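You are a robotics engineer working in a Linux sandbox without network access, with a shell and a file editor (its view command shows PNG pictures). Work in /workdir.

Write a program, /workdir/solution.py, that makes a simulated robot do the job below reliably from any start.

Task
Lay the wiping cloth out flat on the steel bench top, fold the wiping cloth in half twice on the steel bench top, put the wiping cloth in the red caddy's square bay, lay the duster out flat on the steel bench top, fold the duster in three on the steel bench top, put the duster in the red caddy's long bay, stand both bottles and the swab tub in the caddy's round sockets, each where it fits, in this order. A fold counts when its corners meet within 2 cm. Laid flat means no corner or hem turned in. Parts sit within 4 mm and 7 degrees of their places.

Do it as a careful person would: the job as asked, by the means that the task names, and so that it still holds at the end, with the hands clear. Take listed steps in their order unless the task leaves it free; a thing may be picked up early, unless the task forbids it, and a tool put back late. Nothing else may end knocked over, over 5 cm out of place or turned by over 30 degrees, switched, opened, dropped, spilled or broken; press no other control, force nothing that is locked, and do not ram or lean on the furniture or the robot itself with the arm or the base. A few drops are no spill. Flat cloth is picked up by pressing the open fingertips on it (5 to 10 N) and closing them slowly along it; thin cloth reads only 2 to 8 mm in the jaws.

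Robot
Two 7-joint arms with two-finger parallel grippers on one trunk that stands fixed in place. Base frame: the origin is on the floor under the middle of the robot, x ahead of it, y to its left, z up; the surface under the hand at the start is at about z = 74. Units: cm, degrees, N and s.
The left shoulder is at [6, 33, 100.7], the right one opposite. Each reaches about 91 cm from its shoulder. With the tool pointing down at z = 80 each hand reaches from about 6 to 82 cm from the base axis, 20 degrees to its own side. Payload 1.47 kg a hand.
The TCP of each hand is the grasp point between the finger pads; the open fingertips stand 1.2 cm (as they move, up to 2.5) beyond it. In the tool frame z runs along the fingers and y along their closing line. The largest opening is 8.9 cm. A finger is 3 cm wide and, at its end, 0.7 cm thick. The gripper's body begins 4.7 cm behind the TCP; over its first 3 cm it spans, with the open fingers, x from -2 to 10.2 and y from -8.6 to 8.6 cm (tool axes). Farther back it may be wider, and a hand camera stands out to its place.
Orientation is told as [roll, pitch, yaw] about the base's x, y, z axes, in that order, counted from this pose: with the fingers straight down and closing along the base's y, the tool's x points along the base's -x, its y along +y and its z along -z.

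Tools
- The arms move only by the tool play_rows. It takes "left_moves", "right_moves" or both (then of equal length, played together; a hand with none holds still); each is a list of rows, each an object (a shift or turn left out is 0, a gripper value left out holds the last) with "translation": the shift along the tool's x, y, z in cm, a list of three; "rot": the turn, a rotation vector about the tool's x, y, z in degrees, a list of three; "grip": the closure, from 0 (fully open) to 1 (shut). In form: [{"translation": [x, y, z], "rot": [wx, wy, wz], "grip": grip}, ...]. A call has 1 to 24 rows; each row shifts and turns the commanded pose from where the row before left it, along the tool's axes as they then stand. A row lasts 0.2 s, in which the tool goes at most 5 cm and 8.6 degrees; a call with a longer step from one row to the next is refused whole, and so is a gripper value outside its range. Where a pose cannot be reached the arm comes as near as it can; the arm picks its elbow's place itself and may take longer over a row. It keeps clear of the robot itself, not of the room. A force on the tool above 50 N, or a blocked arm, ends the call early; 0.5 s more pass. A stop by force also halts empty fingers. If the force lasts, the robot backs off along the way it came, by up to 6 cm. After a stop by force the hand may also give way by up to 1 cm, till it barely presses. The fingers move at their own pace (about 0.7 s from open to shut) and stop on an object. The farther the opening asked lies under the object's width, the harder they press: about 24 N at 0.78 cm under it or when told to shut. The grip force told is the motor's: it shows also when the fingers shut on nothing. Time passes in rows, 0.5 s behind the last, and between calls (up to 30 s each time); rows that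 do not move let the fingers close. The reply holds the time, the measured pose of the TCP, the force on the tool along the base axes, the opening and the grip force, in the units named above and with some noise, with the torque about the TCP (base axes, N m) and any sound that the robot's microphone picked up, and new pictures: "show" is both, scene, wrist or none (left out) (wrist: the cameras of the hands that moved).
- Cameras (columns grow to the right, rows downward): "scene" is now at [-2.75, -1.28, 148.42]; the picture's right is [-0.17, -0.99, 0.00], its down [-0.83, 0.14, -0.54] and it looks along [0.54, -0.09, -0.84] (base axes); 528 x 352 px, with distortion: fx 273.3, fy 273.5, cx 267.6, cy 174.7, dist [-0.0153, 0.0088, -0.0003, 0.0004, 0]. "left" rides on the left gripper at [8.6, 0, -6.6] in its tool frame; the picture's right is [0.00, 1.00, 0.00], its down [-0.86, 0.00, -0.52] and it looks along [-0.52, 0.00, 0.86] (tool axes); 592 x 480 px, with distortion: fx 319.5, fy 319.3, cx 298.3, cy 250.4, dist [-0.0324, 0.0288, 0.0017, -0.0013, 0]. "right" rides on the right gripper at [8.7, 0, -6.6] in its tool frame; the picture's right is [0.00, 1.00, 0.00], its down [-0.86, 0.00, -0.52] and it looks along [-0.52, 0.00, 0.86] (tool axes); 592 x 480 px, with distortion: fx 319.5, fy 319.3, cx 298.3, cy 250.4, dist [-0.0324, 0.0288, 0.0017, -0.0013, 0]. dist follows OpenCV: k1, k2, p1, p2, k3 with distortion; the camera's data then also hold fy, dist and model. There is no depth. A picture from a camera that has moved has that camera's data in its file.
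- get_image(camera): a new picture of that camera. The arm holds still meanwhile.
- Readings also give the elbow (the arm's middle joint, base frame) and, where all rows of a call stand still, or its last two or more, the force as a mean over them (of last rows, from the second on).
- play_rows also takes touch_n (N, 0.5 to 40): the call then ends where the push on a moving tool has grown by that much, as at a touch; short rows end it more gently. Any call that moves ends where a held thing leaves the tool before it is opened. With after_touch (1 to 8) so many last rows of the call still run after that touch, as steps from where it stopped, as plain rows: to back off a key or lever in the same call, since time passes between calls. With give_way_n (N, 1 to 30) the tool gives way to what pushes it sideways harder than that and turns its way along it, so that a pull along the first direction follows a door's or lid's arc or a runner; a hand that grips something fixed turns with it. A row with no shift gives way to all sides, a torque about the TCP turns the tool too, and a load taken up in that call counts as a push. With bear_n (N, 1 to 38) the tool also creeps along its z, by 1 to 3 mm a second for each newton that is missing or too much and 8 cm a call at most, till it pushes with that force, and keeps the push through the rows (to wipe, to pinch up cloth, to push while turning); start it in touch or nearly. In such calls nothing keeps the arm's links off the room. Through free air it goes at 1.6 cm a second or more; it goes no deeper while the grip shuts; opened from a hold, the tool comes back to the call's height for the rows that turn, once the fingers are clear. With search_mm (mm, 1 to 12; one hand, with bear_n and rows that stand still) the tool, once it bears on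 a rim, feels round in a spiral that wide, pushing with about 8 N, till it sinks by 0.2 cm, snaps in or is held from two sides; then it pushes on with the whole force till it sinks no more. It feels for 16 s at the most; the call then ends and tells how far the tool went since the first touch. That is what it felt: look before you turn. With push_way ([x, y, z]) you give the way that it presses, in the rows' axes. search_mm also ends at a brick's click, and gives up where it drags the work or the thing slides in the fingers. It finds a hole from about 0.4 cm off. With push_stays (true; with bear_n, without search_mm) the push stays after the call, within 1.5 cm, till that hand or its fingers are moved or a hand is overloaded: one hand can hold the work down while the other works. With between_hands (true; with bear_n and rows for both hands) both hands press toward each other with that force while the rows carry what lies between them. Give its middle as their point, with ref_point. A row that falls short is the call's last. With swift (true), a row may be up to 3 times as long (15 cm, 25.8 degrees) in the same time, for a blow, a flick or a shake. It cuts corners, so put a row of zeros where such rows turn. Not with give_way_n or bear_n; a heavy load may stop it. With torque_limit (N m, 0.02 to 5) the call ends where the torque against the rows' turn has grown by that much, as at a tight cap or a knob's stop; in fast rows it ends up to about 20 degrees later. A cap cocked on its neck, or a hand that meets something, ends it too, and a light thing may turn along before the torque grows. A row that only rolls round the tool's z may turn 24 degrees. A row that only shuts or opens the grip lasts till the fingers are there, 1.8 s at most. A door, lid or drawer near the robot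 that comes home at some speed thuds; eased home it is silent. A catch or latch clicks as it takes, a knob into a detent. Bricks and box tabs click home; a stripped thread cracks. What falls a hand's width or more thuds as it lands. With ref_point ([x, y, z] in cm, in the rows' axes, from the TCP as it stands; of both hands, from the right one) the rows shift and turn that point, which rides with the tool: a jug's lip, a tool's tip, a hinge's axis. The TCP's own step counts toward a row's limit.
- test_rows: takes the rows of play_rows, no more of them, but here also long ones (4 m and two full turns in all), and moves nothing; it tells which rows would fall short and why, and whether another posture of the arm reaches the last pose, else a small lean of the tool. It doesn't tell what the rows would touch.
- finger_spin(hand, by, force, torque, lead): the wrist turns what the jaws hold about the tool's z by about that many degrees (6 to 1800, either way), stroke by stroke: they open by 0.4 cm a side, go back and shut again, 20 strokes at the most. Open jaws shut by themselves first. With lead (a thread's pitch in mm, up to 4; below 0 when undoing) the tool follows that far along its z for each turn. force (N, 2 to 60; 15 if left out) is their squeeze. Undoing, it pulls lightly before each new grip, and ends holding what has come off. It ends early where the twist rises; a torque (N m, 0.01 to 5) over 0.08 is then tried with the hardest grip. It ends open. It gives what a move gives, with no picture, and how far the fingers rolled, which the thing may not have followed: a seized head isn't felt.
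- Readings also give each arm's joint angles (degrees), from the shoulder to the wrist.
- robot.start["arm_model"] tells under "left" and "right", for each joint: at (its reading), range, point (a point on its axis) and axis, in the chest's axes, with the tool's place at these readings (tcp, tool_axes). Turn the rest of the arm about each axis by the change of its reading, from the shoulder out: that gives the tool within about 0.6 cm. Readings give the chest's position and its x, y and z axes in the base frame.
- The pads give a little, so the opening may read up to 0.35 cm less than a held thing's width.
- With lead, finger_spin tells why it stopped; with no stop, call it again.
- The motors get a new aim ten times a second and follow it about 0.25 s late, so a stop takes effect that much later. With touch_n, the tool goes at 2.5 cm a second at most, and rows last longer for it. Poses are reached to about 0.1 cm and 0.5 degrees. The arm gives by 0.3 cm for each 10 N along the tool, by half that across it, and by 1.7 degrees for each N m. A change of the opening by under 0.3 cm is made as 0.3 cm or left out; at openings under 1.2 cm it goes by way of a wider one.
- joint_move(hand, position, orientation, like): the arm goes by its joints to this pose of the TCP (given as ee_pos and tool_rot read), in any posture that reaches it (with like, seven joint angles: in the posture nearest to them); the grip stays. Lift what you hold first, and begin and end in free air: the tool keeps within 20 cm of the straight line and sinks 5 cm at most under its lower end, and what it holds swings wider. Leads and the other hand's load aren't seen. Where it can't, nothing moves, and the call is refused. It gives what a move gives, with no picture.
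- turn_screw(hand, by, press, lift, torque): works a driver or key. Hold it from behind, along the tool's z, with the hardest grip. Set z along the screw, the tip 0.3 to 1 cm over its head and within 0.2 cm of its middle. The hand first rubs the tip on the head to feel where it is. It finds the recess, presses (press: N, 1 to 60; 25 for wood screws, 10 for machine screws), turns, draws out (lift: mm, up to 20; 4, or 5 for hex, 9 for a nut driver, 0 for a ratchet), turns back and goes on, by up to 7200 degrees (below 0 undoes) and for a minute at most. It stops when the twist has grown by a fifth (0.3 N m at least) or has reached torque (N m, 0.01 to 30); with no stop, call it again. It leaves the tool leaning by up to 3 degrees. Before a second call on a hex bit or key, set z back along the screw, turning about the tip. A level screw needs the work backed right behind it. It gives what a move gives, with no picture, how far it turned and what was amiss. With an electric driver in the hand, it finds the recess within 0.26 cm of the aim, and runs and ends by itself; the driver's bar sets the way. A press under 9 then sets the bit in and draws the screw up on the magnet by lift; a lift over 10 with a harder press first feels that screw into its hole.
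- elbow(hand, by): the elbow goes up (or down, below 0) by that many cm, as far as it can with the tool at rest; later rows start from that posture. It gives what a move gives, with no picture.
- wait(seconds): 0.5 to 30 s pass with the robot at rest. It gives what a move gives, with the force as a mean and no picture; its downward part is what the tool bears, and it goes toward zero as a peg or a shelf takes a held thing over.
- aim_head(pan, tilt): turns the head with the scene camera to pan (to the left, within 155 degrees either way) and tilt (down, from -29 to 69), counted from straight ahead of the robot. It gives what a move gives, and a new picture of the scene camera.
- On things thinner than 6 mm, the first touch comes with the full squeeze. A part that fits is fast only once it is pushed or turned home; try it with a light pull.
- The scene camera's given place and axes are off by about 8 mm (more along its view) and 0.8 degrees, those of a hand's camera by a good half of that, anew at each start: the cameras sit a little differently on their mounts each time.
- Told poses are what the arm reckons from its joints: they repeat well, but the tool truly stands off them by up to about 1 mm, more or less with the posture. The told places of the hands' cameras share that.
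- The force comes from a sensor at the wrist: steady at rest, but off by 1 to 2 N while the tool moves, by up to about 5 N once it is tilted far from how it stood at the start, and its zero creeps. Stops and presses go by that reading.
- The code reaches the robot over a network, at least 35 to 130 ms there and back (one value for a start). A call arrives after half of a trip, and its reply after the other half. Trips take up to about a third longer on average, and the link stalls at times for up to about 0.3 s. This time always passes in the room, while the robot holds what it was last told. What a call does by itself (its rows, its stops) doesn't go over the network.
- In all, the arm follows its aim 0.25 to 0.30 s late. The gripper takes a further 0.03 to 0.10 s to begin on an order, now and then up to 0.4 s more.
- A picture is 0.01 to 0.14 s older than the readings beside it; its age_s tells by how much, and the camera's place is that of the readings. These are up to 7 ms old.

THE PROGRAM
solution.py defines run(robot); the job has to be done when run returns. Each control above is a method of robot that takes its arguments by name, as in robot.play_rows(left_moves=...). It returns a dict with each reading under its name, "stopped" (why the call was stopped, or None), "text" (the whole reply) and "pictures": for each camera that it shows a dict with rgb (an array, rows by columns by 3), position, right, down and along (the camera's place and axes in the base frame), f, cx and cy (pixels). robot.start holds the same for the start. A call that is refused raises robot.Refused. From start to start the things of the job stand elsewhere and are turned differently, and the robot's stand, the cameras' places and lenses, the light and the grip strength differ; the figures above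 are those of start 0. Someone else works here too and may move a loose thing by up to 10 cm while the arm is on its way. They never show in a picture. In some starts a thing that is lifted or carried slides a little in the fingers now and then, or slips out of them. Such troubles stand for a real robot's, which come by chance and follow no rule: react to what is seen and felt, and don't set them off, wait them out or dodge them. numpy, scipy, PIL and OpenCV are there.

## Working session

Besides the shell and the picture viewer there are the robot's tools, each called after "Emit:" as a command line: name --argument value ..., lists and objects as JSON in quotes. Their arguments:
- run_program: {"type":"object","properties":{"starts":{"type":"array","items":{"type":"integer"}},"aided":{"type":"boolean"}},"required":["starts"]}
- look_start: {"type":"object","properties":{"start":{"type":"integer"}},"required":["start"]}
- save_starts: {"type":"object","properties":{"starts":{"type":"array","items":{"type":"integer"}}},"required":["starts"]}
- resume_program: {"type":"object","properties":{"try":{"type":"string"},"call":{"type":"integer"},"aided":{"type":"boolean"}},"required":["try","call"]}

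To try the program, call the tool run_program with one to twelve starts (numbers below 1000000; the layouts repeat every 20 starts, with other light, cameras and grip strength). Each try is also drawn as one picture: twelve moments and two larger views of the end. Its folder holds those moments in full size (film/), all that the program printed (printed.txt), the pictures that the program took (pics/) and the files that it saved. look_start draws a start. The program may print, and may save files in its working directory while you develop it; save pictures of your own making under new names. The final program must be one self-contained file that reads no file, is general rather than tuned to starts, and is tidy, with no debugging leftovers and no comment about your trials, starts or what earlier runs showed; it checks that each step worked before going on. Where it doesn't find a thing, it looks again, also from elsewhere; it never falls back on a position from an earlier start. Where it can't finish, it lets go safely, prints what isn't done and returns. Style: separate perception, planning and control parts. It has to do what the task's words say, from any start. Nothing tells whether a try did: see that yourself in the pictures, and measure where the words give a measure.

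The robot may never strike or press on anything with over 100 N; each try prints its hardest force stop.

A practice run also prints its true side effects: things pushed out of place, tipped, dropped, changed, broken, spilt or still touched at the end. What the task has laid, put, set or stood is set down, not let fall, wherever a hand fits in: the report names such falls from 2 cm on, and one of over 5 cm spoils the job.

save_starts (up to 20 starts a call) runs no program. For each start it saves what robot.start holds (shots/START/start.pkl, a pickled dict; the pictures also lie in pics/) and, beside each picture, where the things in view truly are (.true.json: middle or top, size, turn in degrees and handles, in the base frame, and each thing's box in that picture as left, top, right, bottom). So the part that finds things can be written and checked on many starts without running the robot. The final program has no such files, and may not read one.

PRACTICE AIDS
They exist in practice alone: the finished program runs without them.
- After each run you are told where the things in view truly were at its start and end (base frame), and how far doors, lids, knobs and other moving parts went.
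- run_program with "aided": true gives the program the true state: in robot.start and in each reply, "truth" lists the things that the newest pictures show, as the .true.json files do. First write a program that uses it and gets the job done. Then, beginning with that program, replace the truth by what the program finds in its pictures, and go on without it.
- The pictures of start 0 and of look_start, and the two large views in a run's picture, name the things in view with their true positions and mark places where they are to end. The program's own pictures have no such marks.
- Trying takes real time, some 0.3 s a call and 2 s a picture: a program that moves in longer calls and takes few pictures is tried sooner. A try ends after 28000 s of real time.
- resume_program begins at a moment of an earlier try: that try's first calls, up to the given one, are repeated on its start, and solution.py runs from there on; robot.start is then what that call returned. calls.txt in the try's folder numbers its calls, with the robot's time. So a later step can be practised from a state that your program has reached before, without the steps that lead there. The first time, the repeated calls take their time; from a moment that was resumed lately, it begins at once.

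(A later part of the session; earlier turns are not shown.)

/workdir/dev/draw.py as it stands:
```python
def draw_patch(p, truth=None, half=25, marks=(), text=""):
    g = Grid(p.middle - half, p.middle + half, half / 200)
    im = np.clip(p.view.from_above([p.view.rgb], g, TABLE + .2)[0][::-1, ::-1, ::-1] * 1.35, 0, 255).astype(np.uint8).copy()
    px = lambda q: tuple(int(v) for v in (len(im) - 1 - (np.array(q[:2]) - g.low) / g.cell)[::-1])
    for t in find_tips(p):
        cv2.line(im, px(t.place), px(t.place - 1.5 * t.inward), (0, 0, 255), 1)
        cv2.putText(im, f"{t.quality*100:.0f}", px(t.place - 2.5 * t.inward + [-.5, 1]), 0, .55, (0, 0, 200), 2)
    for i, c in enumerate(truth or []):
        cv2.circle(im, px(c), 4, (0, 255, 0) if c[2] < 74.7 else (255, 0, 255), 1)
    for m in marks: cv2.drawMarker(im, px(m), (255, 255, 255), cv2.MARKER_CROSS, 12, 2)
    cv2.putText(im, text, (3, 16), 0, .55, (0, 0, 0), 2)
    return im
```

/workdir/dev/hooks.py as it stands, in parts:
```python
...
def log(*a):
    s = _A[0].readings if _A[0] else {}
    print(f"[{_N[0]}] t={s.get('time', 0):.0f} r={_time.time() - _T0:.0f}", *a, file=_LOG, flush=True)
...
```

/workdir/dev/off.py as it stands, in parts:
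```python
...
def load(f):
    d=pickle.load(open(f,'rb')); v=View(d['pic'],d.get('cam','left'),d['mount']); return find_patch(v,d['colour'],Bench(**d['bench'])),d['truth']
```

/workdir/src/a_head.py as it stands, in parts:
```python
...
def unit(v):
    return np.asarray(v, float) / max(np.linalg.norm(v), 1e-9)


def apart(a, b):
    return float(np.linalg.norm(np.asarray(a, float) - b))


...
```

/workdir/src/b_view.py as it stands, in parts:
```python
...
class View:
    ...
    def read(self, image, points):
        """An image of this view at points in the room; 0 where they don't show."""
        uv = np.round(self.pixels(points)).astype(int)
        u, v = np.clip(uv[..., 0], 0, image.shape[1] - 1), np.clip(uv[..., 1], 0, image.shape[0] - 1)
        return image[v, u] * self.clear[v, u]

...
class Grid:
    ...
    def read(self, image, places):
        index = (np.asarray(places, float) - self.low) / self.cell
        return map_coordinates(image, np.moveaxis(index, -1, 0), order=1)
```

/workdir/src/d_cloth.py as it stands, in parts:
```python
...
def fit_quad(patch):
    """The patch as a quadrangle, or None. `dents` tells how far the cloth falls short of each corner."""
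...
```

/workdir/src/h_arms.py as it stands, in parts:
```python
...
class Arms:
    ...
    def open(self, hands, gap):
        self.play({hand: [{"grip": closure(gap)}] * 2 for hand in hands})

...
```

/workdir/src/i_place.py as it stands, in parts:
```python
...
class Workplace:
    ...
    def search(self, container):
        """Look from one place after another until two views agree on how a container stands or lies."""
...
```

Emit:
run_program --starts '[40,41,42,43,44,45,46,47,48,49,50,51]' --aided true

```text
start 40: the program ran to its end; ended at 567 s after 249 calls; force stops 0; side effects: wc wiper is still touched; picture: runs/031_start40/film.png
truly, at the start (base frame, cm): wiping cloth middle [32.4, 20.4, 75.8], its own corners [[28.6, 28.5, 74.2], [30.3, 18.9, 74.1], [39.1, 6.9, 74.1], [39.1, 27.9, 74.1]], 34% lying open; steel bench top top [56.0, -10.0, 74.0], turned -90.0 degrees; red caddy's square bay top [34.4, -37.9, 74.4], turned -90.0 degrees; duster middle [56.7, 19.1, 75.8], its own corners [[55.7, 29.6, 74.5], [56.5, 20.4, 74.1], [58.2, 7.1, 74.1], [54.9, 22.5, 77.9]], 24% lying open; red caddy's long bay top [40.5, -54.0, 74.4], turned -90.0 degrees; degreaser bottle middle [67.1, -54.5, 79.8], turned -174.0 degrees; swab tub middle [69.4, -25.1, 77.8], turned 173.0 degrees; primer bottle middle [79.9, -36.2, 79.0], turned -106.0 degrees; caddy middle [40.5, -44.5, 75.5], turned -90.0 degrees
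truly, at the end (base frame, cm): wiping cloth middle [43.6, 5.2, 86.9], its own corners [[39.1, 9.4, 92.4], [52.9, 5.9, 75.3], [49.0, -9.4, 94.8], [35.6, 7.8, 82.2]], 31% lying open; steel bench top top [56.0, -10.0, 74.0], turned -90.0 degrees; red caddy's square bay top [34.4, -37.9, 74.4], turned -90.0 degrees; duster middle [57.9, 39.8, 75.0], its own corners [[54.8, 53.3, 74.9], [55.7, 43.6, 74.1], [63.5, 24.6, 75.0], [54.9, 40.5, 78.0]], 39% lying open; red caddy's long bay top [40.5, -54.0, 74.4], turned -90.0 degrees; degreaser bottle middle [67.1, -54.5, 79.8], turned -174.0 degrees; swab tub middle [69.4, -25.1, 77.8], turned 173.0 degrees; primer bottle middle [79.9, -36.2, 79.0], turned -106.0 degrees; caddy middle [40.5, -44.5, 75.5], turned -90.0 degrees

start 41: the program ran to its end; ended at 57 s after 36 calls; force stops 0; side effects: none; picture: runs/031_start41/film.png
truly, at the start (base frame, cm): wiping cloth middle [31.9, 41.5, 75.7], its own corners [[30.4, 50.2, 74.1], [28.0, 41.1, 74.1], [34.7, 30.1, 74.1], [44.9, 46.2, 74.1]], 35% lying open; steel bench top top [56.0, 10.0, 74.0], turned -90.0 degrees; red caddy's square bay top [34.4, -18.0, 74.4], turned -90.0 degrees; duster middle [57.6, 39.7, 76.0], its own corners [[57.4, 48.3, 74.3], [57.0, 40.3, 74.1], [58.4, 28.7, 74.1], [58.3, 43.8, 77.0]], 21% lying open; red caddy's long bay top [40.5, -34.1, 74.4], turned -90.0 degrees; degreaser bottle middle [64.6, -10.3, 79.8], turned -61.0 degrees; swab tub middle [71.3, -32.7, 77.8], turned 142.0 degrees; primer bottle middle [74.4, -11.6, 79.0], turned 49.0 degrees
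truly, at the end (base frame, cm): wiping cloth middle [47.7, 53.4, 74.6], its own corners [[35.0, 64.5, 74.1], [30.6, 46.9, 74.1], [55.6, 36.9, 74.3], [64.5, 65.0, 74.1]], 77% lying open; steel bench top top [56.0, 10.0, 74.0], turned -90.0 degrees; red caddy's square bay top [34.4, -18.0, 74.4], turned -90.0 degrees; duster middle [59.3, 41.0, 75.7], its own corners [[63.5, 49.9, 75.3], [58.4, 41.3, 74.1], [56.9, 30.0, 74.1], [61.3, 44.1, 76.7]], 22% lying open; red caddy's long bay top [40.5, -34.1, 74.4], turned -90.0 degrees; degreaser bottle middle [64.6, -10.3, 79.8], turned -61.0 degrees; swab tub middle [71.3, -32.7, 77.8], turned 142.0 degrees; primer bottle middle [74.4, -11.6, 79.0], turned 49.0 degrees; caddy middle [40.5, -24.5, 75.5], turned -90.0 degrees

start 42: the program ran to its end; ended at 684 s after 314 calls; force stops 0; side effects: wc wiper is still touched; picture: runs/031_start42/film.png
truly, at the start (base frame, cm): wiping cloth middle [30.7, 49.4, 75.6], its own corners [[30.5, 57.6, 74.1], [30.5, 49.4, 74.1], [34.3, 38.5, 74.1], [41.5, 54.3, 74.1]], 36% lying open; steel bench top top [56.0, 20.0, 74.0], turned -90.0 degrees; red caddy's square bay top [34.4, -7.9, 74.4], turned -90.0 degrees; duster middle [55.8, 49.6, 75.7], its own corners [[57.7, 58.6, 74.4], [56.5, 50.8, 74.1], [52.8, 38.2, 74.1], [56.4, 52.7, 79.0]], 23% lying open; red caddy's long bay top [40.5, -24.0, 74.4], turned -90.0 degrees; degreaser bottle middle [68.8, -0.8, 79.8], turned -53.0 degrees; swab tub middle [67.7, -21.6, 77.8], turned 80.0 degrees; primer bottle middle [53.3, -38.3, 79.0], turned -143.0 degrees
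truly, at the end (base frame, cm): wiping cloth middle [51.0, 26.1, 74.2], its own corners [[31.4, 31.1, 74.1], [51.0, 10.3, 74.1], [70.7, 21.5, 74.1], [55.4, 44.7, 74.7]], 91% lying open; steel bench top top [56.0, 20.0, 74.0], turned -90.0 degrees; red caddy's square bay top [34.4, -7.9, 74.4], turned -90.0 degrees; duster middle [55.9, 71.4, 75.1], its own corners [[56.3, 83.3, 74.1], [56.2, 74.2, 74.1], [53.8, 58.1, 74.1], [56.3, 74.2, 76.5]], 28% lying open; red caddy's long bay top [40.5, -24.0, 74.4], turned -90.0 degrees; caddy middle [40.5, -14.5, 75.5], turned -90.0 degrees

start 43: the program ran to its end; ended at 563 s after 261 calls; force stops 0; side effects: none; picture: runs/031_start43/film.png
truly, at the start (base frame, cm): wiping cloth middle [32.1, 29.5, 75.6], its own corners [[29.8, 38.1, 74.1], [27.4, 27.8, 74.1], [32.5, 15.9, 74.1], [43.6, 35.8, 74.1]], 34% lying open; steel bench top top [56.0, 0.0, 74.0], turned -90.0 degrees; red caddy's square bay top [34.4, -28.0, 74.4], turned -90.0 degrees; duster middle [55.9, 25.1, 75.8], its own corners [[54.3, 34.2, 74.5], [55.4, 25.6, 74.1], [55.7, 14.0, 74.1], [56.5, 29.2, 77.5]], 21% lying open; red caddy's long bay top [40.5, -44.1, 74.4], turned -90.0 degrees; degreaser bottle middle [70.7, -11.7, 79.8], turned 52.0 degrees; swab tub middle [71.8, -37.6, 77.8], turned 20.0 degrees; primer bottle middle [70.4, -48.1, 79.0], turned -56.0 degrees; caddy middle [40.5, -34.5, 75.5], turned -90.0 degrees
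truly, at the end (base frame, cm): wiping cloth middle [54.6, 50.7, 74.3], its own corners [[47.5, 59.0, 74.1], [38.6, 38.0, 74.1], [67.6, 34.9, 74.1], [70.0, 64.6, 74.1]], 89% lying open; steel bench top top [56.0, 0.0, 74.0], turned -90.0 degrees; red caddy's square bay top [34.4, -28.0, 74.4], turned -90.0 degrees; duster middle [47.0, 6.4, 74.2], its own corners [[29.2, 12.7, 74.1], [52.8, 23.0, 74.1], [64.2, 0.9, 75.2], [41.0, -10.6, 74.5]], 98% lying open; red caddy's long bay top [40.5, -44.1, 74.4], turned -90.0 degrees

start 44: the program ran to its end; ended at 621 s after 279 calls; force stops 0; side effects: none; picture: runs/031_start44/film.png
truly, at the start (base frame, cm): wiping cloth middle [32.8, 21.4, 75.6], its own corners [[32.2, 30.1, 74.1], [29.7, 20.4, 74.1], [36.2, 10.8, 74.1], [44.6, 25.3, 74.1]], 34% lying open; steel bench top top [56.0, -5.0, 74.0], turned -90.0 degrees; red caddy's square bay top [34.4, -33.0, 74.4], turned -90.0 degrees; duster middle [58.5, 25.3, 76.0], its own corners [[56.0, 34.2, 74.4], [58.0, 25.7, 74.1], [63.1, 16.2, 74.1], [58.7, 27.8, 77.8]], 21% lying open; red caddy's long bay top [40.5, -49.1, 74.4], turned -90.0 degrees; degreaser bottle middle [65.6, -42.7, 79.8], turned 15.0 degrees; swab tub middle [69.0, -20.7, 77.8], turned 69.0 degrees; primer bottle middle [77.8, -24.5, 79.0], turned 47.0 degrees; caddy middle [40.5, -39.5, 75.5], turned -90.0 degrees
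truly, at the end (base frame, cm): wiping cloth middle [44.3, 4.2, 74.2], its own corners [[52.3, 23.4, 74.8], [25.1, 11.9, 74.1], [36.4, -15.2, 74.1], [62.8, -3.6, 75.0]], 100% lying open; steel bench top top [56.0, -5.0, 74.0], turned -90.0 degrees; red caddy's square bay top [34.4, -33.0, 74.4], turned -90.0 degrees; duster middle [56.1, 46.3, 75.2], its own corners [[52.8, 57.3, 74.4], [55.7, 47.4, 74.1], [59.9, 35.2, 74.1], [55.8, 49.4, 76.0]], 25% lying open; red caddy's long bay top [40.5, -49.1, 74.4], turned -90.0 degrees; degreaser bottle middle [65.6, -42.7, 79.8], turned 15.0 degrees; swab tub middle [69.0, -20.7, 77.8], turned 69.0 degrees; primer bottle middle [77.8, -24.5, 79.0], turned 47.0 degrees; caddy middle [40.5, -39.5, 75.5], turned -90.0 degrees

start 45: the program ran to its end; ended at 82 s after 50 calls; force stops 0; side effects: none; picture: runs/031_start45/film.png
truly, at the start (base frame, cm): wiping cloth middle [32.2, 36.7, 75.9], its own corners [[28.9, 45.6, 74.1], [26.5, 35.2, 74.1], [37.4, 26.6, 74.1], [45.3, 42.9, 74.1]], 34% lying open; steel bench top top [56.0, 10.0, 74.0], turned -90.0 degrees; red caddy's square bay top [34.4, -18.0, 74.4], turned -90.0 degrees; duster middle [58.1, 33.0, 76.0], its own corners [[59.1, 42.1, 74.4], [57.7, 34.2, 74.2], [53.5, 22.6, 74.1], [59.9, 36.1, 78.1]], 20% lying open; red caddy's long bay top [40.5, -34.1, 74.4], turned -90.0 degrees; degreaser bottle middle [63.7, 1.5, 79.8], turned -33.0 degrees; swab tub middle [64.1, -38.6, 77.8], turned 16.0 degrees; primer bottle middle [73.3, -14.2, 79.0], turned 170.0 degrees; caddy middle [40.5, -24.5, 75.5], turned -90.0 degrees
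truly, at the end (base frame, cm): wiping cloth middle [45.8, 50.8, 74.3], its own corners [[37.5, 58.0, 74.1], [30.4, 38.5, 74.1], [57.1, 34.2, 74.1], [62.1, 63.5, 74.1]], 91% lying open; steel bench top top [56.0, 10.0, 74.0], turned -90.0 degrees; red caddy's square bay top [34.4, -18.0, 74.4], turned -90.0 degrees; duster middle [58.7, 33.4, 75.6], its own corners [[62.4, 42.8, 74.3], [58.6, 35.2, 74.4], [52.9, 23.3, 74.1], [60.3, 35.3, 78.5]], 23% lying open; red caddy's long bay top [40.5, -34.1, 74.4], turned -90.0 degrees; degreaser bottle middle [64.6, -19.4, 79.8], turned -52.0 degrees; swab tub middle [64.1, -38.6, 77.8], turned 16.0 degrees; primer bottle middle [73.3, -14.2, 79.0], turned 170.0 degrees; caddy middle [40.5, -24.5, 75.5], turned -90.0 degrees

start 46: the program ran to its end; ended at 633 s after 274 calls; force stops 0; side effects: wc wiper is still touched; picture: runs/031_start46/film.png
truly, at the start (base frame, cm): wiping cloth middle [38.0, 18.5, 75.7], its own corners [[35.0, 26.6, 74.1], [35.2, 17.2, 74.1], [42.5, 8.4, 74.1], [50.5, 24.4, 74.1]], 34% lying open; steel bench top top [61.0, -5.0, 74.0], turned -90.0 degrees; red caddy's square bay top [39.4, -33.0, 74.4], turned -90.0 degrees; duster middle [61.1, 17.4, 75.9], its own corners [[65.5, 25.9, 74.5], [61.7, 17.6, 74.1], [58.6, 7.8, 74.1], [61.7, 20.0, 79.5]], 21% lying open; red caddy's long bay top [45.5, -49.1, 74.4], turned -90.0 degrees; degreaser bottle middle [72.3, -29.5, 79.8], turned 176.0 degrees; swab tub middle [69.2, -13.2, 77.8], turned 158.0 degrees; primer bottle middle [72.5, -40.7, 79.0], turned 174.0 degrees; caddy middle [45.5, -39.5, 75.5], turned -90.0 degrees
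truly, at the end (base frame, cm): wiping cloth middle [47.2, 1.8, 74.2], its own corners [[65.5, -7.9, 74.1], [40.2, -12.9, 74.9], [30.5, 10.8, 74.7], [55.6, 17.5, 76.0]], 97% lying open; steel bench top top [61.0, -5.0, 74.0], turned -90.0 degrees; duster middle [61.6, 41.3, 75.2], its own corners [[64.8, 54.5, 74.1], [61.2, 45.1, 74.1], [58.9, 27.7, 74.1], [63.1, 41.3, 77.9]], 28% lying open; red caddy's long bay top [45.5, -49.1, 74.4], turned -90.0 degrees; degreaser bottle middle [72.3, -29.5, 79.8], turned 176.0 degrees; primer bottle middle [72.5, -40.7, 79.0], turned 174.0 degrees; caddy middle [45.5, -39.5, 75.5], turned -90.0 degrees

start 47: the program ran to its end; ended at 631 s after 301 calls; force stops 0; side effects: none; picture: runs/031_start47/film.png
truly, at the start (base frame, cm): wiping cloth middle [34.1, 28.5, 75.6], its own corners [[30.1, 36.5, 74.1], [30.6, 27.5, 74.1], [38.3, 17.5, 74.1], [44.2, 35.6, 74.1]], 37% lying open; steel bench top top [56.0, 0.0, 74.0], turned -90.0 degrees; red caddy's square bay top [34.4, -28.0, 74.4], turned -90.0 degrees; duster middle [61.0, 33.0, 75.9], its own corners [[59.3, 42.3, 74.4], [61.1, 33.0, 74.1], [60.6, 22.0, 74.1], [61.5, 35.7, 78.7]], 23% lying open; red caddy's long bay top [40.5, -44.1, 74.4], turned -90.0 degrees; degreaser bottle middle [66.4, -20.7, 79.8], turned 78.0 degrees; swab tub middle [63.3, -32.5, 77.8], turned -108.0 degrees; primer bottle middle [61.8, -48.9, 79.0], turned -147.0 degrees; caddy middle [40.5, -34.5, 75.5], turned -90.0 degrees
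truly, at the end (base frame, cm): wiping cloth middle [55.2, 50.1, 74.9], its own corners [[44.4, 50.5, 74.1], [39.5, 42.1, 74.2], [62.3, 35.0, 74.1], [70.7, 63.0, 74.1]], 63% lying open; steel bench top top [56.0, 0.0, 74.0], turned -90.0 degrees; red caddy's square bay top [34.4, -28.0, 74.4], turned -90.0 degrees; duster middle [42.9, 3.7, 74.2], its own corners [[28.2, 15.0, 74.1], [53.1, 17.7, 74.6], [57.1, -7.0, 74.7], [34.0, -8.4, 74.1]], 96% lying open; red caddy's long bay top [40.5, -44.1, 74.4], turned -90.0 degrees; degreaser bottle middle [66.4, -20.7, 79.8], turned 78.0 degrees; swab tub middle [63.3, -32.5, 77.8], turned -108.0 degrees; primer bottle middle [61.8, -48.9, 79.0], turned -147.0 degrees; caddy middle [40.5, -34.5, 75.5], turned -90.0 degrees

start 48: the program ran to its end; ended at 684 s after 310 calls; force stops 0; side effects: none; picture: runs/031_start48/film.png
truly, at the start (base frame, cm): wiping cloth middle [31.7, 26.9, 75.9], its own corners [[30.5, 35.7, 74.1], [30.3, 26.2, 74.1], [34.8, 16.7, 74.1], [42.2, 31.1, 74.1]], 31% lying open; steel bench top top [56.0, 0.0, 74.0], turned -90.0 degrees; red caddy's square bay top [34.4, -28.0, 74.4], turned -90.0 degrees; duster middle [54.0, 24.2, 75.9], its own corners [[55.7, 33.5, 74.4], [53.5, 24.9, 74.2], [55.0, 13.9, 74.1], [54.6, 27.2, 78.1]], 22% lying open; red caddy's long bay top [40.5, -44.1, 74.4], turned -90.0 degrees; degreaser bottle middle [66.0, -45.6, 79.8], turned 165.0 degrees; swab tub middle [72.6, -22.2, 77.8], turned -99.0 degrees; primer bottle middle [81.6, -29.8, 79.0], turned -12.0 degrees; caddy middle [40.5, -34.5, 75.5], turned -90.0 degrees
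truly, at the end (base frame, cm): wiping cloth middle [45.9, 5.8, 74.2], its own corners [[28.6, 13.2, 74.1], [39.2, -14.0, 74.1], [65.3, -0.5, 74.4], [52.2, 25.5, 74.4]], 97% lying open; steel bench top top [56.0, 0.0, 74.0], turned -90.0 degrees; red caddy's square bay top [34.4, -28.0, 74.4], turned -90.0 degrees; duster middle [58.2, 46.5, 75.4], its own corners [[59.5, 59.4, 74.5], [56.5, 50.5, 74.2], [60.0, 33.5, 74.1], [57.7, 47.5, 78.9]], 28% lying open; red caddy's long bay top [40.5, -44.1, 74.4], turned -90.0 degrees; degreaser bottle middle [66.0, -45.6, 79.8], turned 165.0 degrees; swab tub middle [72.6, -22.2, 77.8], turned -99.0 degrees; primer bottle middle [81.6, -29.8, 79.0], turned -12.0 degrees; caddy middle [40.5, -34.5, 75.5], turned -90.0 degrees

start 49: the program ran to its end; ended at 82 s after 50 calls; force stops 0; side effects: none; picture: runs/031_start49/film.png
truly, at the start (base frame, cm): wiping cloth middle [31.4, 39.3, 75.6], its own corners [[28.6, 47.0, 74.1], [26.2, 37.9, 74.1], [35.9, 27.2, 74.1], [42.2, 45.9, 74.1]], 36% lying open; steel bench top top [56.0, 10.0, 74.0], turned -90.0 degrees; red caddy's square bay top [34.4, -18.0, 74.4], turned -90.0 degrees; duster middle [57.5, 37.6, 75.7], its own corners [[63.0, 46.3, 74.4], [57.5, 37.3, 74.1], [54.8, 28.0, 74.1], [56.7, 38.4, 78.2]], 26% lying open; red caddy's long bay top [40.5, -34.1, 74.4], turned -90.0 degrees; degreaser bottle middle [56.0, 2.0, 79.8], turned -165.0 degrees; swab tub middle [69.8, -24.3, 77.8], turned -44.0 degrees; primer bottle middle [60.9, -35.8, 79.0], turned -36.0 degrees
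truly, at the end (base frame, cm): wiping cloth middle [45.7, 51.7, 74.8], its own corners [[36.6, 54.4, 74.1], [29.2, 44.4, 74.1], [53.9, 35.7, 74.1], [61.3, 64.1, 74.1]], 68% lying open; steel bench top top [56.0, 10.0, 74.0], turned -90.0 degrees; red caddy's square bay top [34.4, -18.0, 74.4], turned -90.0 degrees; duster middle [58.5, 39.2, 75.6], its own corners [[65.2, 47.0, 74.3], [57.8, 37.8, 74.1], [53.9, 30.7, 74.1], [54.5, 40.6, 78.3]], 28% lying open; red caddy's long bay top [40.5, -34.1, 74.4], turned -90.0 degrees; degreaser bottle middle [66.6, -12.8, 79.8], turned 178.0 degrees; swab tub middle [69.8, -24.3, 77.8], turned -44.0 degrees; primer bottle middle [60.9, -35.8, 79.0], turned -36.0 degrees; caddy middle [40.5, -24.5, 75.5], turned -90.0 degrees

start 50: the program ran to its end; ended at 683 s after 312 calls; force stops 0; side effects: wc wiper is still touched; picture: runs/031_start50/film.png
truly, at the start (base frame, cm): wiping cloth middle [38.2, 34.0, 75.7], its own corners [[35.6, 41.6, 74.1], [36.0, 32.5, 74.1], [43.3, 24.0, 74.1], [48.6, 41.2, 74.1]], 31% lying open; steel bench top top [61.0, 5.0, 74.0], turned -90.0 degrees; red caddy's square bay top [39.4, -23.0, 74.4], turned -90.0 degrees; duster middle [64.8, 31.3, 75.8], its own corners [[62.9, 40.7, 74.5], [63.4, 32.0, 74.1], [67.8, 22.0, 74.1], [65.6, 35.3, 77.6]], 20% lying open; red caddy's long bay top [45.5, -39.1, 74.4], turned -90.0 degrees; degreaser bottle middle [56.2, 0.4, 79.8], turned 112.0 degrees; swab tub middle [71.8, -33.4, 77.8], turned 39.0 degrees; primer bottle middle [80.7, -31.4, 79.0], turned 163.0 degrees
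truly, at the end (base frame, cm): wiping cloth middle [45.9, 7.3, 74.2], its own corners [[56.1, 24.9, 74.1], [63.4, -3.2, 74.4], [35.1, -8.4, 74.1], [31.2, 19.3, 74.0]], 94% lying open; steel bench top top [61.0, 5.0, 74.0], turned -90.0 degrees; red caddy's square bay top [39.4, -23.0, 74.4], turned -90.0 degrees; duster middle [62.2, 55.9, 75.4], its own corners [[60.1, 65.8, 74.2], [60.6, 56.3, 74.1], [65.2, 46.3, 74.1], [62.5, 60.3, 75.5]], 21% lying open; red caddy's long bay top [45.5, -39.1, 74.4], turned -90.0 degrees; degreaser bottle middle [69.6, -18.7, 79.8], turned 92.0 degrees; swab tub middle [71.8, -33.4, 77.8], turned 39.0 degrees; primer bottle middle [80.7, -31.4, 79.0], turned 163.0 degrees; caddy middle [45.5, -29.5, 75.5], turned -90.0 degrees

start 51: the program ran to its end; ended at 89 s after 49 calls; force stops 0; side effects: none; picture: runs/031_start51/film.png
truly, at the start (base frame, cm): wiping cloth middle [48.5, 33.8, 75.7], its own corners [[45.4, 42.0, 74.1], [44.1, 32.8, 74.1], [54.2, 22.0, 74.1], [56.5, 39.8, 74.1]], 35% lying open; steel bench top top [71.0, 5.0, 74.0], turned -90.0 degrees; red caddy's square bay top [49.4, -23.0, 74.4], turned -90.0 degrees; duster middle [71.7, 37.2, 75.9], its own corners [[73.0, 46.9, 74.4], [71.3, 38.0, 74.1], [70.6, 25.0, 74.5], [71.2, 42.0, 77.3]], 23% lying open; red caddy's long bay top [55.5, -39.1, 74.4], turned -90.0 degrees; degreaser bottle middle [68.2, -0.8, 79.8], turned -162.0 degrees; swab tub middle [76.8, -26.6, 77.8], turned -95.0 degrees; primer bottle middle [84.9, -23.4, 79.0], turned 175.0 degrees
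truly, at the end (base frame, cm): wiping cloth middle [59.1, 46.6, 74.9], its own corners [[49.7, 50.7, 74.1], [46.6, 38.8, 74.1], [68.6, 30.6, 74.1], [74.7, 59.5, 74.1]], 68% lying open; steel bench top top [71.0, 5.0, 74.0], turned -90.0 degrees; red caddy's square bay top [49.4, -23.0, 74.4], turned -90.0 degrees; duster middle [73.7, 40.3, 75.9], its own corners [[78.8, 48.2, 74.2], [72.5, 40.0, 74.2], [70.0, 28.2, 74.9], [75.7, 44.6, 77.2]], 22% lying open; red caddy's long bay top [55.5, -39.1, 74.4], turned -90.0 degrees; swab tub middle [76.8, -26.6, 77.8], turned -95.0 degrees; primer bottle middle [84.9, -23.4, 79.0], turned 175.0 degrees; caddy middle [55.5, -29.5, 75.5], turned -90.0 degrees
```

```bash
cd /workdir; for s in 40 42 44 46 48 50 43 47; do echo "== $s"; grep -h "PASS\|MISS\|RAISE\|Trace" runs/031_start$s/log.txt | sed 's/.*PASS //' | cut -c1-190; done; tail -4 runs/031_start41/log.txt runs/031_start45/log.txt runs/031_start51/log.txt| cut -c1-220
```

```text
== 40
blue back ok held [3, 2] [1.4 0.6] before [9.9 9.9 9.9 9.9] after [0.2 0.4 0.8 4.1] [0.2 0.4 0.5 3.8] [58, 70]
blue flip ok held [0, 1] [1.6 1.5] before [0.2 0.4 0.5 3.8] after [0.8 1.4 0.4 3.1] [0.  1.5 0.4 0.9] [0.1 0.6 0.2 1.1] [90, 102, 114]
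[129] t=267 r=406 RAISE Setback the wiping cloth had to be put down: the cloth slipped
blue inward lost held [0, 1] [1.3 0.8] before [0.1 0.6 0.2 1.1] after [9.9 9.9 9.9 9.9] [135]
blue deep ok held [3, 2] [3.2 5. ] before [9.9 9.9 9.9 9.9] after [9.9 9.9 9.9 9.9] [156]
blue back ok held [1, 2] [1.6 2.7] before [9.9 9.9 9.9 9.9] after [9.9 9.9 9.9 9.9] [177]
blue inward ok held [0, 2] [6.6 3.3] before [9.9 9.9 9.9 9.9] after [9.9 9.9 9.9 9.9] [197]
blue deep ok held [0, 1] [4.8 3.3] before [9.9 9.9 9.9 9.9] after [9.9 9.9 9.9 9.9] [218]
blue back ok held [0, 1] [7.1 1.3] before [9.9 9.9 9.9 9.9] after [9.9 9.9 9.9 9.9] [240]
== 42
blue inward ok held [3, 2] [1.7 2.5] before [9.9 9.9 9.9 9.9] after [0.4 0.7 5.8 1.1] [0.3 0.4 0.4 0.2] [70, 83]
[91] t=168 r=242 MISS
blue deep lost held [0, 1] [3.3 3.2] before [0.3 0.4 0.4 0.2] after [0.4 0.8 0.3 0.1] [94]
blue back ok held [0, 1] [1.5 1.1] before [0.4 0.8 0.3 0.1] after [0.7 1.2 0.5 0.1] [0.3 0.5 0.4 0.2] [110, 118]
[128] t=246 r=383 MISS
blue inward lost held [3, 2] [1.4 1.4] before [0.3 0.5 0.4 0.2] after [0.2 0.6 0.2 1.5] [0.3 0.6 0.5 0.2] [133, 145]
[155] t=306 r=452 MISS
blue deep lost held [3, 2] [3.4 3.4] before [0.3 0.6 0.5 0.2] after [0.3 0.6 0.6 0.3] [160]
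blue back ok held [0, 1] [1.2 1.1] before [0.3 0.6 0.6 0.3] after [0.9 0.8 0.6 0.2] [0.6 0.5 0.6 0.1] [176, 190]
[200] t=408 r=605 MISS
blue inward lost held [3, 2] [1.5 1.4] before [0.6 0.5 0.6 0.1] after [0.6 0.5 0.6 1.4] [0.8 0.6 0.5 0.1] [205, 219]
blue deep ok held [3, 2] [3.4 3.3] before [0.8 0.6 0.5 0.1] after [1.9 4.1 1.5 0.6] [1.5 3.1 1.2 0.5] [240, 250]
blue fliplean ok held [0, 1] [1.1 2.1] before [1.5 3.1 1.2 0.5] after [1.2 4.2 0.7 0.3] [0.5 3.3 0.4 0.5] [0.5 3.4 0.3 0.4] [269, 281, 289]
== 44
blue deep ok held [3, 2] [3.6 1.2] before [9.9 9.9 9.9 9.9] after [0.6 0.5 5.  2.2] [0.3 0.6 3.2 0.2] [60, 73]
[87] t=172 r=274 RAISE Setback the wiping cloth had to be put down: the cloth slipped
blue flip lost held [0, 1] [1.5 1.4] before [0.3 0.6 3.2 0.2] after [9.9 9.9 9.9 9.9] [93]
blue back ok held [3, 3] [9.4 7.6] before [9.9 9.9 9.9 9.9] after [9.9 9.9 9.9 9.9] [115]
blue inward ok held [1, 2] [1.9 1. ] before [9.9 9.9 9.9 9.9] after [0.4 4.4 2.2 1.8] [0.4 4.1 1.4 0.8] [133, 144]
blue fliplean ok held [0, 3] [1.4 0.9] before [0.4 4.1 1.4 0.8] after [0.2 3.5 1.6 1.4] [0.2 1.2 0.7 1.3] [0.3 1.1 0.6 1. ] [163, 175, 187]
blue deep ok held [1, 2] [2.9 2.8] before [0.3 1.1 0.6 1. ] after [0.2 0.6 0.3 0.5] [207]
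blue back ok held [0, 3] [1.4 1.4] before [0.2 0.6 0.3 0.5] after [1.2 0.7 0.3 2. ] [0.5 0.4 0.2 1.9] [225, 237]
blue flip ok held [1, 2] [1.3 1.2] before [0.5 0.4 0.2 1.9] after [0.3 0.7 0.9 1.2] [0.3 0.6 0.8 0.7] [0.3 0.3 0.5 0.6] [257, 269, 279]
== 46
blue back ok held [3, 2] [1.4 1.3] before [9.9 9.9 9.9 9.9] after [0.3 0.2 0.4 6.9] [0.2 0.1 0.6 0.5] [71, 83]
blue inward ok held [0, 1] [1.6 1.5] before [0.2 0.1 0.6 0.5] after [0.3 1.1 0.4 0.7] [0.3 0.4 0.5 0.6] [102, 112]
blue deep ok held [3, 2] [3. 3.] before [0.3 0.4 0.5 0.6] after [0.6 0.5 1.1 0.8] [0.5 0.4 0.9 0.7] [132, 144]
blue back ok held [3, 2] [1.6 1.3] before [0.5 0.4 0.9 0.7] after [0.4 0.4 1.  1.7] [0.4 0.4 0.9 0.8] [164, 176]
blue inward ok held [0, 1] [1.2 1.5] before [0.4 0.4 0.9 0.8] after [1.  0.3 0.6 0.7] [0.8 0.  0.7 0.7] [194, 204]
blue deep ok held [3, 2] [3. 3.] before [0.8 0.  0.7 0.7] after [0.5 0.6 1.1 0.8] [0.3 0.3 0.1 0.5] [225, 233]
blue back ok held [0, 1] [1.4 1.5] before [0.3 0.3 0.1 0.5] after [1.4 0.6 0.6 4.5] [0.3 0.6 0.7 4.3] [251, 263]
== 48
blue inward ok held [3, 2] [1.9 1.6] before [9.9 9.9 9.9 9.9] after [0.7 1.  3.3 3.6] [0.6 0.6 1.5 3.4] [60, 73]
blue flip ok held [0, 1] [1.8 1.2] before [0.6 0.6 1.5 3.4] after [0.1 1.4 1.2 3.4] [0.4 1.4 1.4 1.1] [0.4 0.4 0.6 1.1] [94, 106, 116]
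[126] t=255 r=409 MISS
blue deep lost held [1, 2] [2.9 2.9] before [0.4 0.4 0.6 1.1] after [0.2 1.9 0.8 0.9] [0.3 0.6 0.4 1. ] [130, 140]
blue back ok held [0, 1] [1.7 1.1] before [0.3 0.6 0.4 1. ] after [2.2 3.7 0.7 1.2] [0.2 2.2 0.9 1.2] [160, 172]
blue fliplean ok held [0, 1] [1.6 1.7] before [0.2 2.2 0.9 1.2] after [0.4 1.5 3.  0.2] [0.4 0.6 0.2 0.3] [192, 202]
blue inward ok held [3, 2] [1.7 1.4] before [0.4 0.6 0.2 0.3] after [1.8 3.6 0.7 0.1] [1.7 3.  0.3 0.1] [222, 235]
blue flip ok held [0, 1] [1.4 2.1] before [1.7 3.  0.3 0.1] after [0.3 5.1 0.5 0.6] [0.8 2.7 0.5 0.6] [0.4 2.4 0.6 1. ] [256, 268, 280]
blue fliplean ok held [3, 2] [1.5 1. ] before [0.4 2.4 0.6 1. ] after [1.  3.6 0.5 0.5] [0.6 0.7 0.4 0.3] [299, 309]
== 50
blue deep ok held [3, 2] [3.4 1.4] before [9.9 9.9 9.9 9.9] after [0.6 0.3 2.6 6.2] [0.2 0.3 0.7 1.2] [75, 88]
blue back ok held [0, 1] [1.6 1.6] before [0.2 0.3 0.7 1.2] after [1.6 3.2 0.6 1.1] [1.1 3.4 0.6 1. ] [104, 114]
blue fliplean ok held [3, 2] [1.3 1.2] before [1.1 3.4 0.6 1. ] after [0.7 3.2 0.3 1.4] [0.5 0.9 0.3 1.4] [0.2 0.8 0.5 0.3] [133, 145, 158]
blue inward ok held [0, 1] [1.2 0.6] before [0.2 0.8 0.5 0.3] after [0.8 2.3 0.4 0.4] [0.2 1.3 0.4 0.3] [178, 190]
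[198] t=428 r=645 MISS
blue deep lost held [3, 2] [3.4 3.7] before [0.2 1.3 0.4 0.3] after [0.3 1.1 0.2 0.4] [0.2 1.2 0.2 0.4] [201, 211]
blue back ok held [0, 1] [1.4 0.5] before [0.2 1.2 0.2 0.4] after [1.4 0.8 0.3 0.4] [0.5 0.7 0.  0.4] [232, 245]
blue inward ok held [3, 2] [1.5 1.4] before [0.5 0.7 0.  0.4] after [0.4 1.2 0.7 1.2] [0.4 1.3 0.3 0.5] [263, 273]
[283] t=614 r=912 MISS
blue deep lost held [0, 1] [3.1 2.2] before [0.4 1.3 0.3 0.5] after [1.1 2.6 0.1 0.5] [0.1 0.9 0.2 0.4] [288, 300]
== 43
yellow inward ok held [0, 2] [1.7 2.8] before [9.9 9.9 9.9 9.9] after [9.9 9.9 9.9 9.9] [98]
yellow deep ok held [3, 2] [3.2 2.9] before [9.9 9.9 9.9 9.9] after [9.9 9.9 9.9 9.9] [119]
yellow back ok held [0, 1] [1.6 1.5] before [9.9 9.9 9.9 9.9] after [9.9 9.9 9.9 9.9] [139]
[151] t=304 r=550 MISS
yellow inward lost held [0, 2] [1.6 1.2] before [9.9 9.9 9.9 9.9] after [9.9 9.9 9.9 9.9] [156]
yellow deep ok held [0, 1] [3.5 2.7] before [9.9 9.9 9.9 9.9] after [9.9 9.9 9.9 9.9] [177]
yellow back ok held [0, 3] [1.8 1.5] before [9.9 9.9 9.9 9.9] after [0.5 0.6 0.8 1.7] [0.6 0.4 0.9 0.3] [195, 206]
yellow inward ok held [1, 2] [1.5 0.7] before [0.6 0.4 0.9 0.3] after [0.4 1.3 1.6 0.7] [0.2 1.3 1.3 0.5] [226, 239]
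[248] t=537 r=973 MISS
== 47
yellow back ok held [1, 2] [7.7 3.2] before [9.9 9.9 9.9 9.9] after [9.9 9.9 9.9 9.9] [80]
yellow inward ok held [0, 3] [1.9 1.9] before [9.9 9.9 9.9 9.9] after [1.  0.8 0.3 0.8] [0.7 0.8 0.5 0.6] [98, 109]
yellow deep ok held [1, 2] [3.  2.8] before [0.7 0.8 0.5 0.6] after [0.4 0.9 1.3 0.2] [0.4 0.9 0.7 0.3] [131, 139]
yellow back ok held [0, 3] [1.6 1.7] before [0.4 0.9 0.7 0.3] after [0.6 0.9 0.7 5.1] [0.3 0.8 0.9 0.2] [157, 170]
yellow inward ok held [0, 3] [1.6 1.4] before [0.3 0.8 0.9 0.2] after [0.6 0.9 0.9 1.6] [1.1 0.9 0.8 0.3] [189, 200]
yellow deep ok held [1, 2] [3.  2.7] before [1.1 0.9 0.8 0.3] after [0.9 1.3 1.5 0.1] [0.8 1.2 0.6 0.1] [221, 229]
yellow back ok held [0, 3] [1.7 1.5] before [0.8 1.2 0.6 0.1] after [0.5 1.3 0.6 4.9] [0.9 1.2 0.6 3.4] [247, 260]
[270] t=576 r=934 MISS
yellow fliplean lost held [1, 2] [1.5 0.9] before [0.9 1.2 0.6 3.4] after [0.9 2.3 1.5 3.2] [0.8 1.8 1.1 3.2] [0.9 1.9 1.  3.4] [275, 288, 301]tail: option used in invalid context -- 4
```

```bash
cd /workdir && cat dev/off.py; grep -h -B3 "slipped\|MISS" runs/031_start*/log.txt | grep "pinched\|slipped\|MISS" | cut -c1-110; cat dev/corners.py | head -30
```

```text
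import sys,pickle,numpy as np,cv2,time,json,glob
sys.path.insert(0,'/workdir/dev'); from mont import mont
exec(''.join(open(f).read() for f in sorted(glob.glob('/workdir/src/*.py'))))
exec(open('/workdir/dev/draw.py').read())
np.set_printoptions(precision=1,suppress=True,linewidth=200)
def load(f):
    d=pickle.load(open(f,'rb')); v=View(d['pic'],d.get('cam','left'),d['mount']); return find_patch(v,d['colour'],Bench(**d['bench'])),d['truth']
[129] t=267 r=406 RAISE Setback the wiping cloth had to be put down: the cloth slipped
[88] t=162 r=232 pinched (7.0,) [0.0, 0.25]
[91] t=168 r=242 MISS
[125] t=241 r=372 pinched (7.0,) [0.25, 0.0]
[128] t=246 r=383 MISS
[152] t=300 r=441 pinched (7.0,) [0.14, 0.0]
[155] t=306 r=452 MISS
[197] t=403 r=596 pinched (7.0,) [0.25, 0.0]
[200] t=408 r=605 MISS
[148] t=299 r=537 pinched (7.0,) [0.2, 0.0]
[151] t=304 r=550 MISS
[245] t=532 r=960 pinched (7.0,) [0.0, 0.24]
[248] t=537 r=973 MISS
[80] t=154 r=226 pinched (7.0,) [0.23, 0.23]
[87] t=172 r=274 RAISE Setback the wiping cloth had to be put down: the cloth slipped
[267] t=571 r=924 pinched (7.0,) [0.25, 0.08]
[270] t=576 r=934 MISS
[123] t=250 r=397 pinched (7.0,) [0.29, 0.0]
[126] t=255 r=409 MISS
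[195] t=422 r=636 pinched (7.0,) [0.2, 0.0]
[198] t=428 r=645 MISS
[280] t=608 r=900 pinched (7.0,) [0.0, 0.32]
[283] t=614 r=912 MISS
exec(open('dev/off.py').read())
def corner_crops(f,label='',size=200):
    d=pickle.load(open(f,'rb')); v=View(d['pic'],d.get('cam','left'),d['mount']); C=np.array(d['truth']['own_corners']); out=[]
    m=C[:,:2].mean(0)
    for i,c in enumerate(C):
        c0=c[:2]+2*unit(m-c[:2]); g=Grid(c0-6,c0+6,12/size)
        im=v.from_above([v.rgb],g,74.2)[0][::-1,::-1,::-1]; gray=im[...,0] if d['colour']=='blue' else im[...,2]
        med=np.median(gray); im=np.clip((im-med)*2.2+150+(im.mean(2,keepdims=True)-im)*0.5,0,255).astype(np.uint8).copy()[:size,:size]
        px=tuple(int(x) for x in (size-1-(c[:2]-g.low)/g.cell)[::-1]); cv2.circle(im,px,3,(0,0,255),1)
        cv2.putText(im,f"{label} c{i} z{c[2]-74:.1f}",(2,14),0,.45,(0,0,255),1); out.append(im)
    return out
if __name__=='__main__':
    ims=[]
    for a in sys.argv[2:]:
        s,n=a.split(':'); ims+=corner_crops(f'runs/{sys.argv[1]}_start{s}/dbg/{int(n):04d}.pkl',a)
    mont(ims,'pics/m.png',8,200,200)
```

```bash
cd /workdir && sed -n '/\[11[4-9]\]\|\[12[0-9]\]/p' runs/031_start40/log.txt | cut -c1-250; sed -n '/\[7[3-9]\]\|\[8[0-9]\]/p' runs/031_start44/log.txt | cut -c1-250; cat > dev/dents.py <<'E'
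exec(open('/workdir/dev/off.py').read())
from multiprocessing import Pool
def one(f):
    try: p,t=load(f)
    except Exception: return []
    if not t or t.get('lies_open',0)<.93: return []
    q=fit_quad(p)
    if q is None: return []
    C=np.array(t['own_corners']); side=29.7 if 'wip' in t['name'] else 26.9; out=[]
    for k,c in enumerate(q.corners):
        i=np.hypot(*(C[:,:2]-c).T).argmin(); inw=unit(q.middle-c)
        d=[apart(C[i,:2],C[(i+j)%4,:2]) for j in (1,-1,2)]
        out.append((f,side,int(i),q.dents[k],apart(C[i,:2],c),(C[i,:2]-c)@inw,C[i,2]-74,side-d[0],side-d[1],side*2**.5-d[2]))
    return out
if __name__=='__main__':
    R=sum(Pool(8).map(one,sorted(glob.glob('/workdir/runs/03[0-9]_start*/dbg/*.pkl'))),[]); pickle.dump(R,open('/workdir/dev/dents.pkl','wb'))
    for side in (29.7,26.9):
        A=np.array([r[3:] for r in R if r[1]==side]); print(side,len(A))
        for lo,hi in zip([0,.2,.4,.55,.7,.85,1,1.3,1.6],[.2,.4,.55,.7,.85,1,1.3,1.6,9]):
            m=(A[:,0]>=lo)&(A[:,0]<hi); print(f'dent {lo}-{hi} n={m.sum()} short pct',np.percentile(A[m,1],[10,50,75,90,100]) if m.any() else '', 'z',np.percentile(A[m,3],[10,50,90]) if m.any() else '')
E
nproc; time python3 dev/dents.py
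```

```text
[114] t=231 r=325 SEE blue area 0.98 open 0.99 top 75.8 sides [29.7 29.2 29.5 29.2] dents [0.1 0.7 0.  0. ] wav 0.1 skew 0.6 short [0.1 0.6 0.2 1.1]
[114] t=231 r=325 PASS blue flip ok held [0, 1] [1.6 1.5] before [0.2 0.4 0.5 3.8] after [0.8 1.4 0.4 3.1] [0.  1.5 0.4 0.9] [0.1 0.6 0.2 1.1] [90, 102, 114]
[118] t=240 r=335 > spread inward
[121] t=246 r=347 pinched (7.0,) [0.2, 0.2]
[124] t=254 r=367    ! stopped in row 10 (left hand): the held thing left the tool; the commanded pose is now the measured one
[124] t=254 r=367 taut 29.6 0.04 0.2
[124] t=254 r=367 > put_down
[129] t=267 r=406 RAISE Setback the wiping cloth had to be put down: the cloth slipped
[73] t=137 r=207 SEE blue area 0.94 open 0.95 top 75.7 sides [30.  28.7 28.6 28.8] dents [0.5 0.6 1.2 0.4] wav 0.5 skew 1.9 short [0.3 0.6 3.2 0.2]
[73] t=137 r=207 PASS blue deep ok held [3, 2] [3.6 1.2] before [9.9 9.9 9.9 9.9] after [0.6 0.5 5.  2.2] [0.3 0.6 3.2 0.2] [60, 73]
[77] t=148 r=214 > spread flip
[80] t=154 r=226 pinched (7.0,) [0.23, 0.23]
[82] t=160 r=246 taut 27.8 0.05 0.23
[82] t=160 r=246 > put_down
[87] t=172 r=274 RAISE Setback the wiping cloth had to be put down: the cloth slipped
2
29.7 508
dent 0-0.2 n=142 short pct [0.1 0.4 0.5 0.8 3.2] z [0.1 0.2 1.2]
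dent 0.2-0.4 n=113 short pct [0.2 0.4 0.6 1.2 3.6] z [0.1 0.1 1. ]
dent 0.4-0.55 n=67 short pct [0.3 0.5 0.7 1.1 2.2] z [0.1 0.1 1.3]
dent 0.55-0.7 n=48 short pct [0.4 0.7 0.9 1.2 2. ] z [0.1 0.1 1. ]
dent 0.7-0.85 n=31 short pct [0.6 1.1 1.4 1.5 2.9] z [0.1 0.1 1.3]
dent 0.85-1 n=20 short pct [0.9 1.2 1.9 2.  2. ] z [0.1 0.1 1.6]
dent 1-1.3 n=21 short pct [1.  1.4 2.2 2.7 3.2] z [0.1 0.1 1.1]
dent 1.3-1.6 n=25 short pct [1.2 1.9 2.4 3.2 4.7] z [0.1 0.1 1.1]
dent 1.6-9 n=41 short pct [2.7 3.4 4.1 4.5 6.9] z [0.1 0.1 1.3]
26.9 120
dent 0-0.2 n=31 short pct [0.2 0.4 0.8 0.9 1.3] z [0.1 0.3 1.2]
dent 0.2-0.4 n=36 short pct [0.2 0.5 0.8 0.9 1. ] z [0.1 0.2 0.7]
dent 0.4-0.55 n=14 short pct [0.6 1.  1.2 1.3 1.3] z [0.1 0.1 1.3]
dent 0.55-0.7 n=8 short pct [0.5 0.6 0.8 1.  1.3] z [0.1 0.1 1.5]
dent 0.7-0.85 n=4 short pct [0.8 1.1 1.4 1.5 1.6] z [0.2 0.4 1.2]
dent 0.85-1 n=3 short pct [1.  1.5 1.6 1.6 1.6] z [0.2 0.4 0.7]
dent 1-1.3 n=10 short pct [1.  1.8 1.9 1.9 2. ] z [0.1 0.1 0.6]
dent 1.3-1.6 n=8 short pct [1.3 2.2 2.3 2.6 3.2] z [0.1 0.1 0.8]
dent 1.6-9 n=6 short pct [2.4 3.4 4.5 5.  5.1] z [0.1 0.1 1.3]
real	0m24.456s
user	0m34.734s
sys	0m8.990s
```

```bash
cd /workdir && python3 - <<'E'
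import glob,re
R={'blue':[],'yellow':[]}
for f in sorted(glob.glob('runs/029_*/log.txt')+glob.glob('runs/03*/log.txt')):
    t=None;a=0
    for l in open(f):
        m=re.search(r'taut (\S+) (\S+) (\S+)',l)
        if m: t=tuple(map(float,m.groups()))
        m=re.search(r'SEE (\w+) area (\S+)',l)
        if m:
            if t: R[m[1]].append((t[0],a,float(m[2]),min(t[1:])))
            t=None; a=float(m[2])
for c in R:
    for lab,sel in (('crumpled',lambda r:r[1]<.8),('open',lambda r:r[1]>=.8)):
        print(c,lab,' '.join(f"{r[0]}:{r[2]*100:.0f}"+('!' if r[3]<.09 else '') for r in sorted(filter(sel,R[c]))))
E
python3 - <<'E'
import pickle
R=pickle.load(open('/workdir/dev/dents.pkl','rb'))
for r in R:
    if r[3]<.7 and r[4]>1.5: print(r[0][14:],r[2],*[f'{x:.1f}' for x in r[3:]])
E
```

```text
blue crumpled 10.9:30 11.1:34 11.2:32 11.8:33 15.7:28 16.4:89 16.9:32 17.2:70 17.9:75 18.5:90 18.7:35 19.9:34 20.3:33 20.4:90 20.7:28 20.8:93 20.9:96 21.4:94 21.4:96 21.4:96 21.6:60 21.6:96 21.7:94 21.7:95 21.8:74 21.8:91 21.9:48 22.2:96 22.3:96 22.5:97 22.9:96 23.8:96 23.8:45 23.8:95 24.0:97 24.2:95 24.4:97 24.5:38 24.8:48 24.8:96 24.9:46 25.5:96 25.6:93 25.7:97 25.9:98 26.1:48 26.4:96 26.6:50 26.9:75 28.2:49 28.3:98 28.4:52 29.0:62! 29.2:73 29.6:42 29.7:59 31.0:59 31.2:70 32.2:55 33.7:42
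blue open 23.2:89 23.9:97 24.1:96 24.2:97 25.1:92 25.7:96 25.7:98 25.7:99 25.7:99 25.7:92 25.8:86 25.8:97 25.8:98 26.0:95 26.0:88 26.1:95 26.1:97 26.5:85 26.5:97 26.6:97 26.7:98 26.8:97 26.8:99 26.9:97 27.1:97 27.8:55! 28.1:99 28.3:101 29.6:36!
yellow crumpled 12.1:49 13.9:44 14.9:48 16.0:83 16.7:46 17.6:49 17.7:92 17.8:46 17.8:52 18.2:50 18.8:47 18.8:49 18.8:53 19.1:76 19.2:46 19.6:46 19.6:50 19.7:68 19.8:92 19.9:47 20.0:47 20.6:53 20.7:48 20.9:46 21.0:95 21.5:92 21.6:94 21.8:80 21.9:50 21.9:93 22.0:93 22.2:87 22.2:95 22.2:96 22.5:75 22.7:53 22.9:95 22.9:82 23.0:46 23.1:89 23.6:76 24.0:76 24.9:86 25.6:53 26.1:72 26.3:55 26.8:73 27.4:57 27.8:41 27.8:45 28.2:55 29.5:47 29.9:52 31.0:45 31.1:44! 31.3:54 32.7:44 32.7:45 32.8:44 33.5:49 35.2:45 35.6:43
yellow open 18.6:91 20.4:96 20.5:95 22.2:92 22.3:84 22.3:94 22.3:97 22.5:82 22.9:88 22.9:92 23.1:87 23.1:87 23.6:91 23.9:86
030_start41/dbg/0083.pkl 2 0.3 2.4 1.6 0.1 4.9 1.6 2.4
030_start42/dbg/0092.pkl 2 0.6 2.0 1.8 0.1 3.4 0.6 2.3
030_start44/dbg/0071.pkl 2 0.1 1.6 0.9 0.1 2.9 0.8 1.5
030_start48/dbg/0072.pkl 2 0.4 2.2 1.5 0.1 5.3 1.1 2.0
030_start48/dbg/0084.pkl 2 0.3 2.0 1.3 0.1 5.1 1.5 1.8
030_start49/dbg/0086.pkl 2 0.3 1.8 1.2 0.1 3.5 0.9 1.7
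030_start49/dbg/0094.pkl 2 0.3 2.0 1.5 0.1 3.6 0.1 1.7
030_start49/dbg/0246.pkl 3 0.0 3.0 2.0 0.9 3.4 4.3 6.9
030_start49/dbg/0270.pkl 3 0.2 3.2 2.2 0.8 2.7 3.5 6.4
031_start44/dbg/0225.pkl 3 0.7 2.0 2.0 0.1 2.5 2.3 3.4
031_start44/dbg/0237.pkl 3 0.6 1.9 1.9 0.1 1.8 2.1 3.2
031_start48/dbg/0222.pkl 0 0.3 1.8 1.0 0.1 0.6 3.5 2.5
031_start48/dbg/0222.pkl 1 0.2 3.6 3.0 0.5 6.6 0.6 5.2
```

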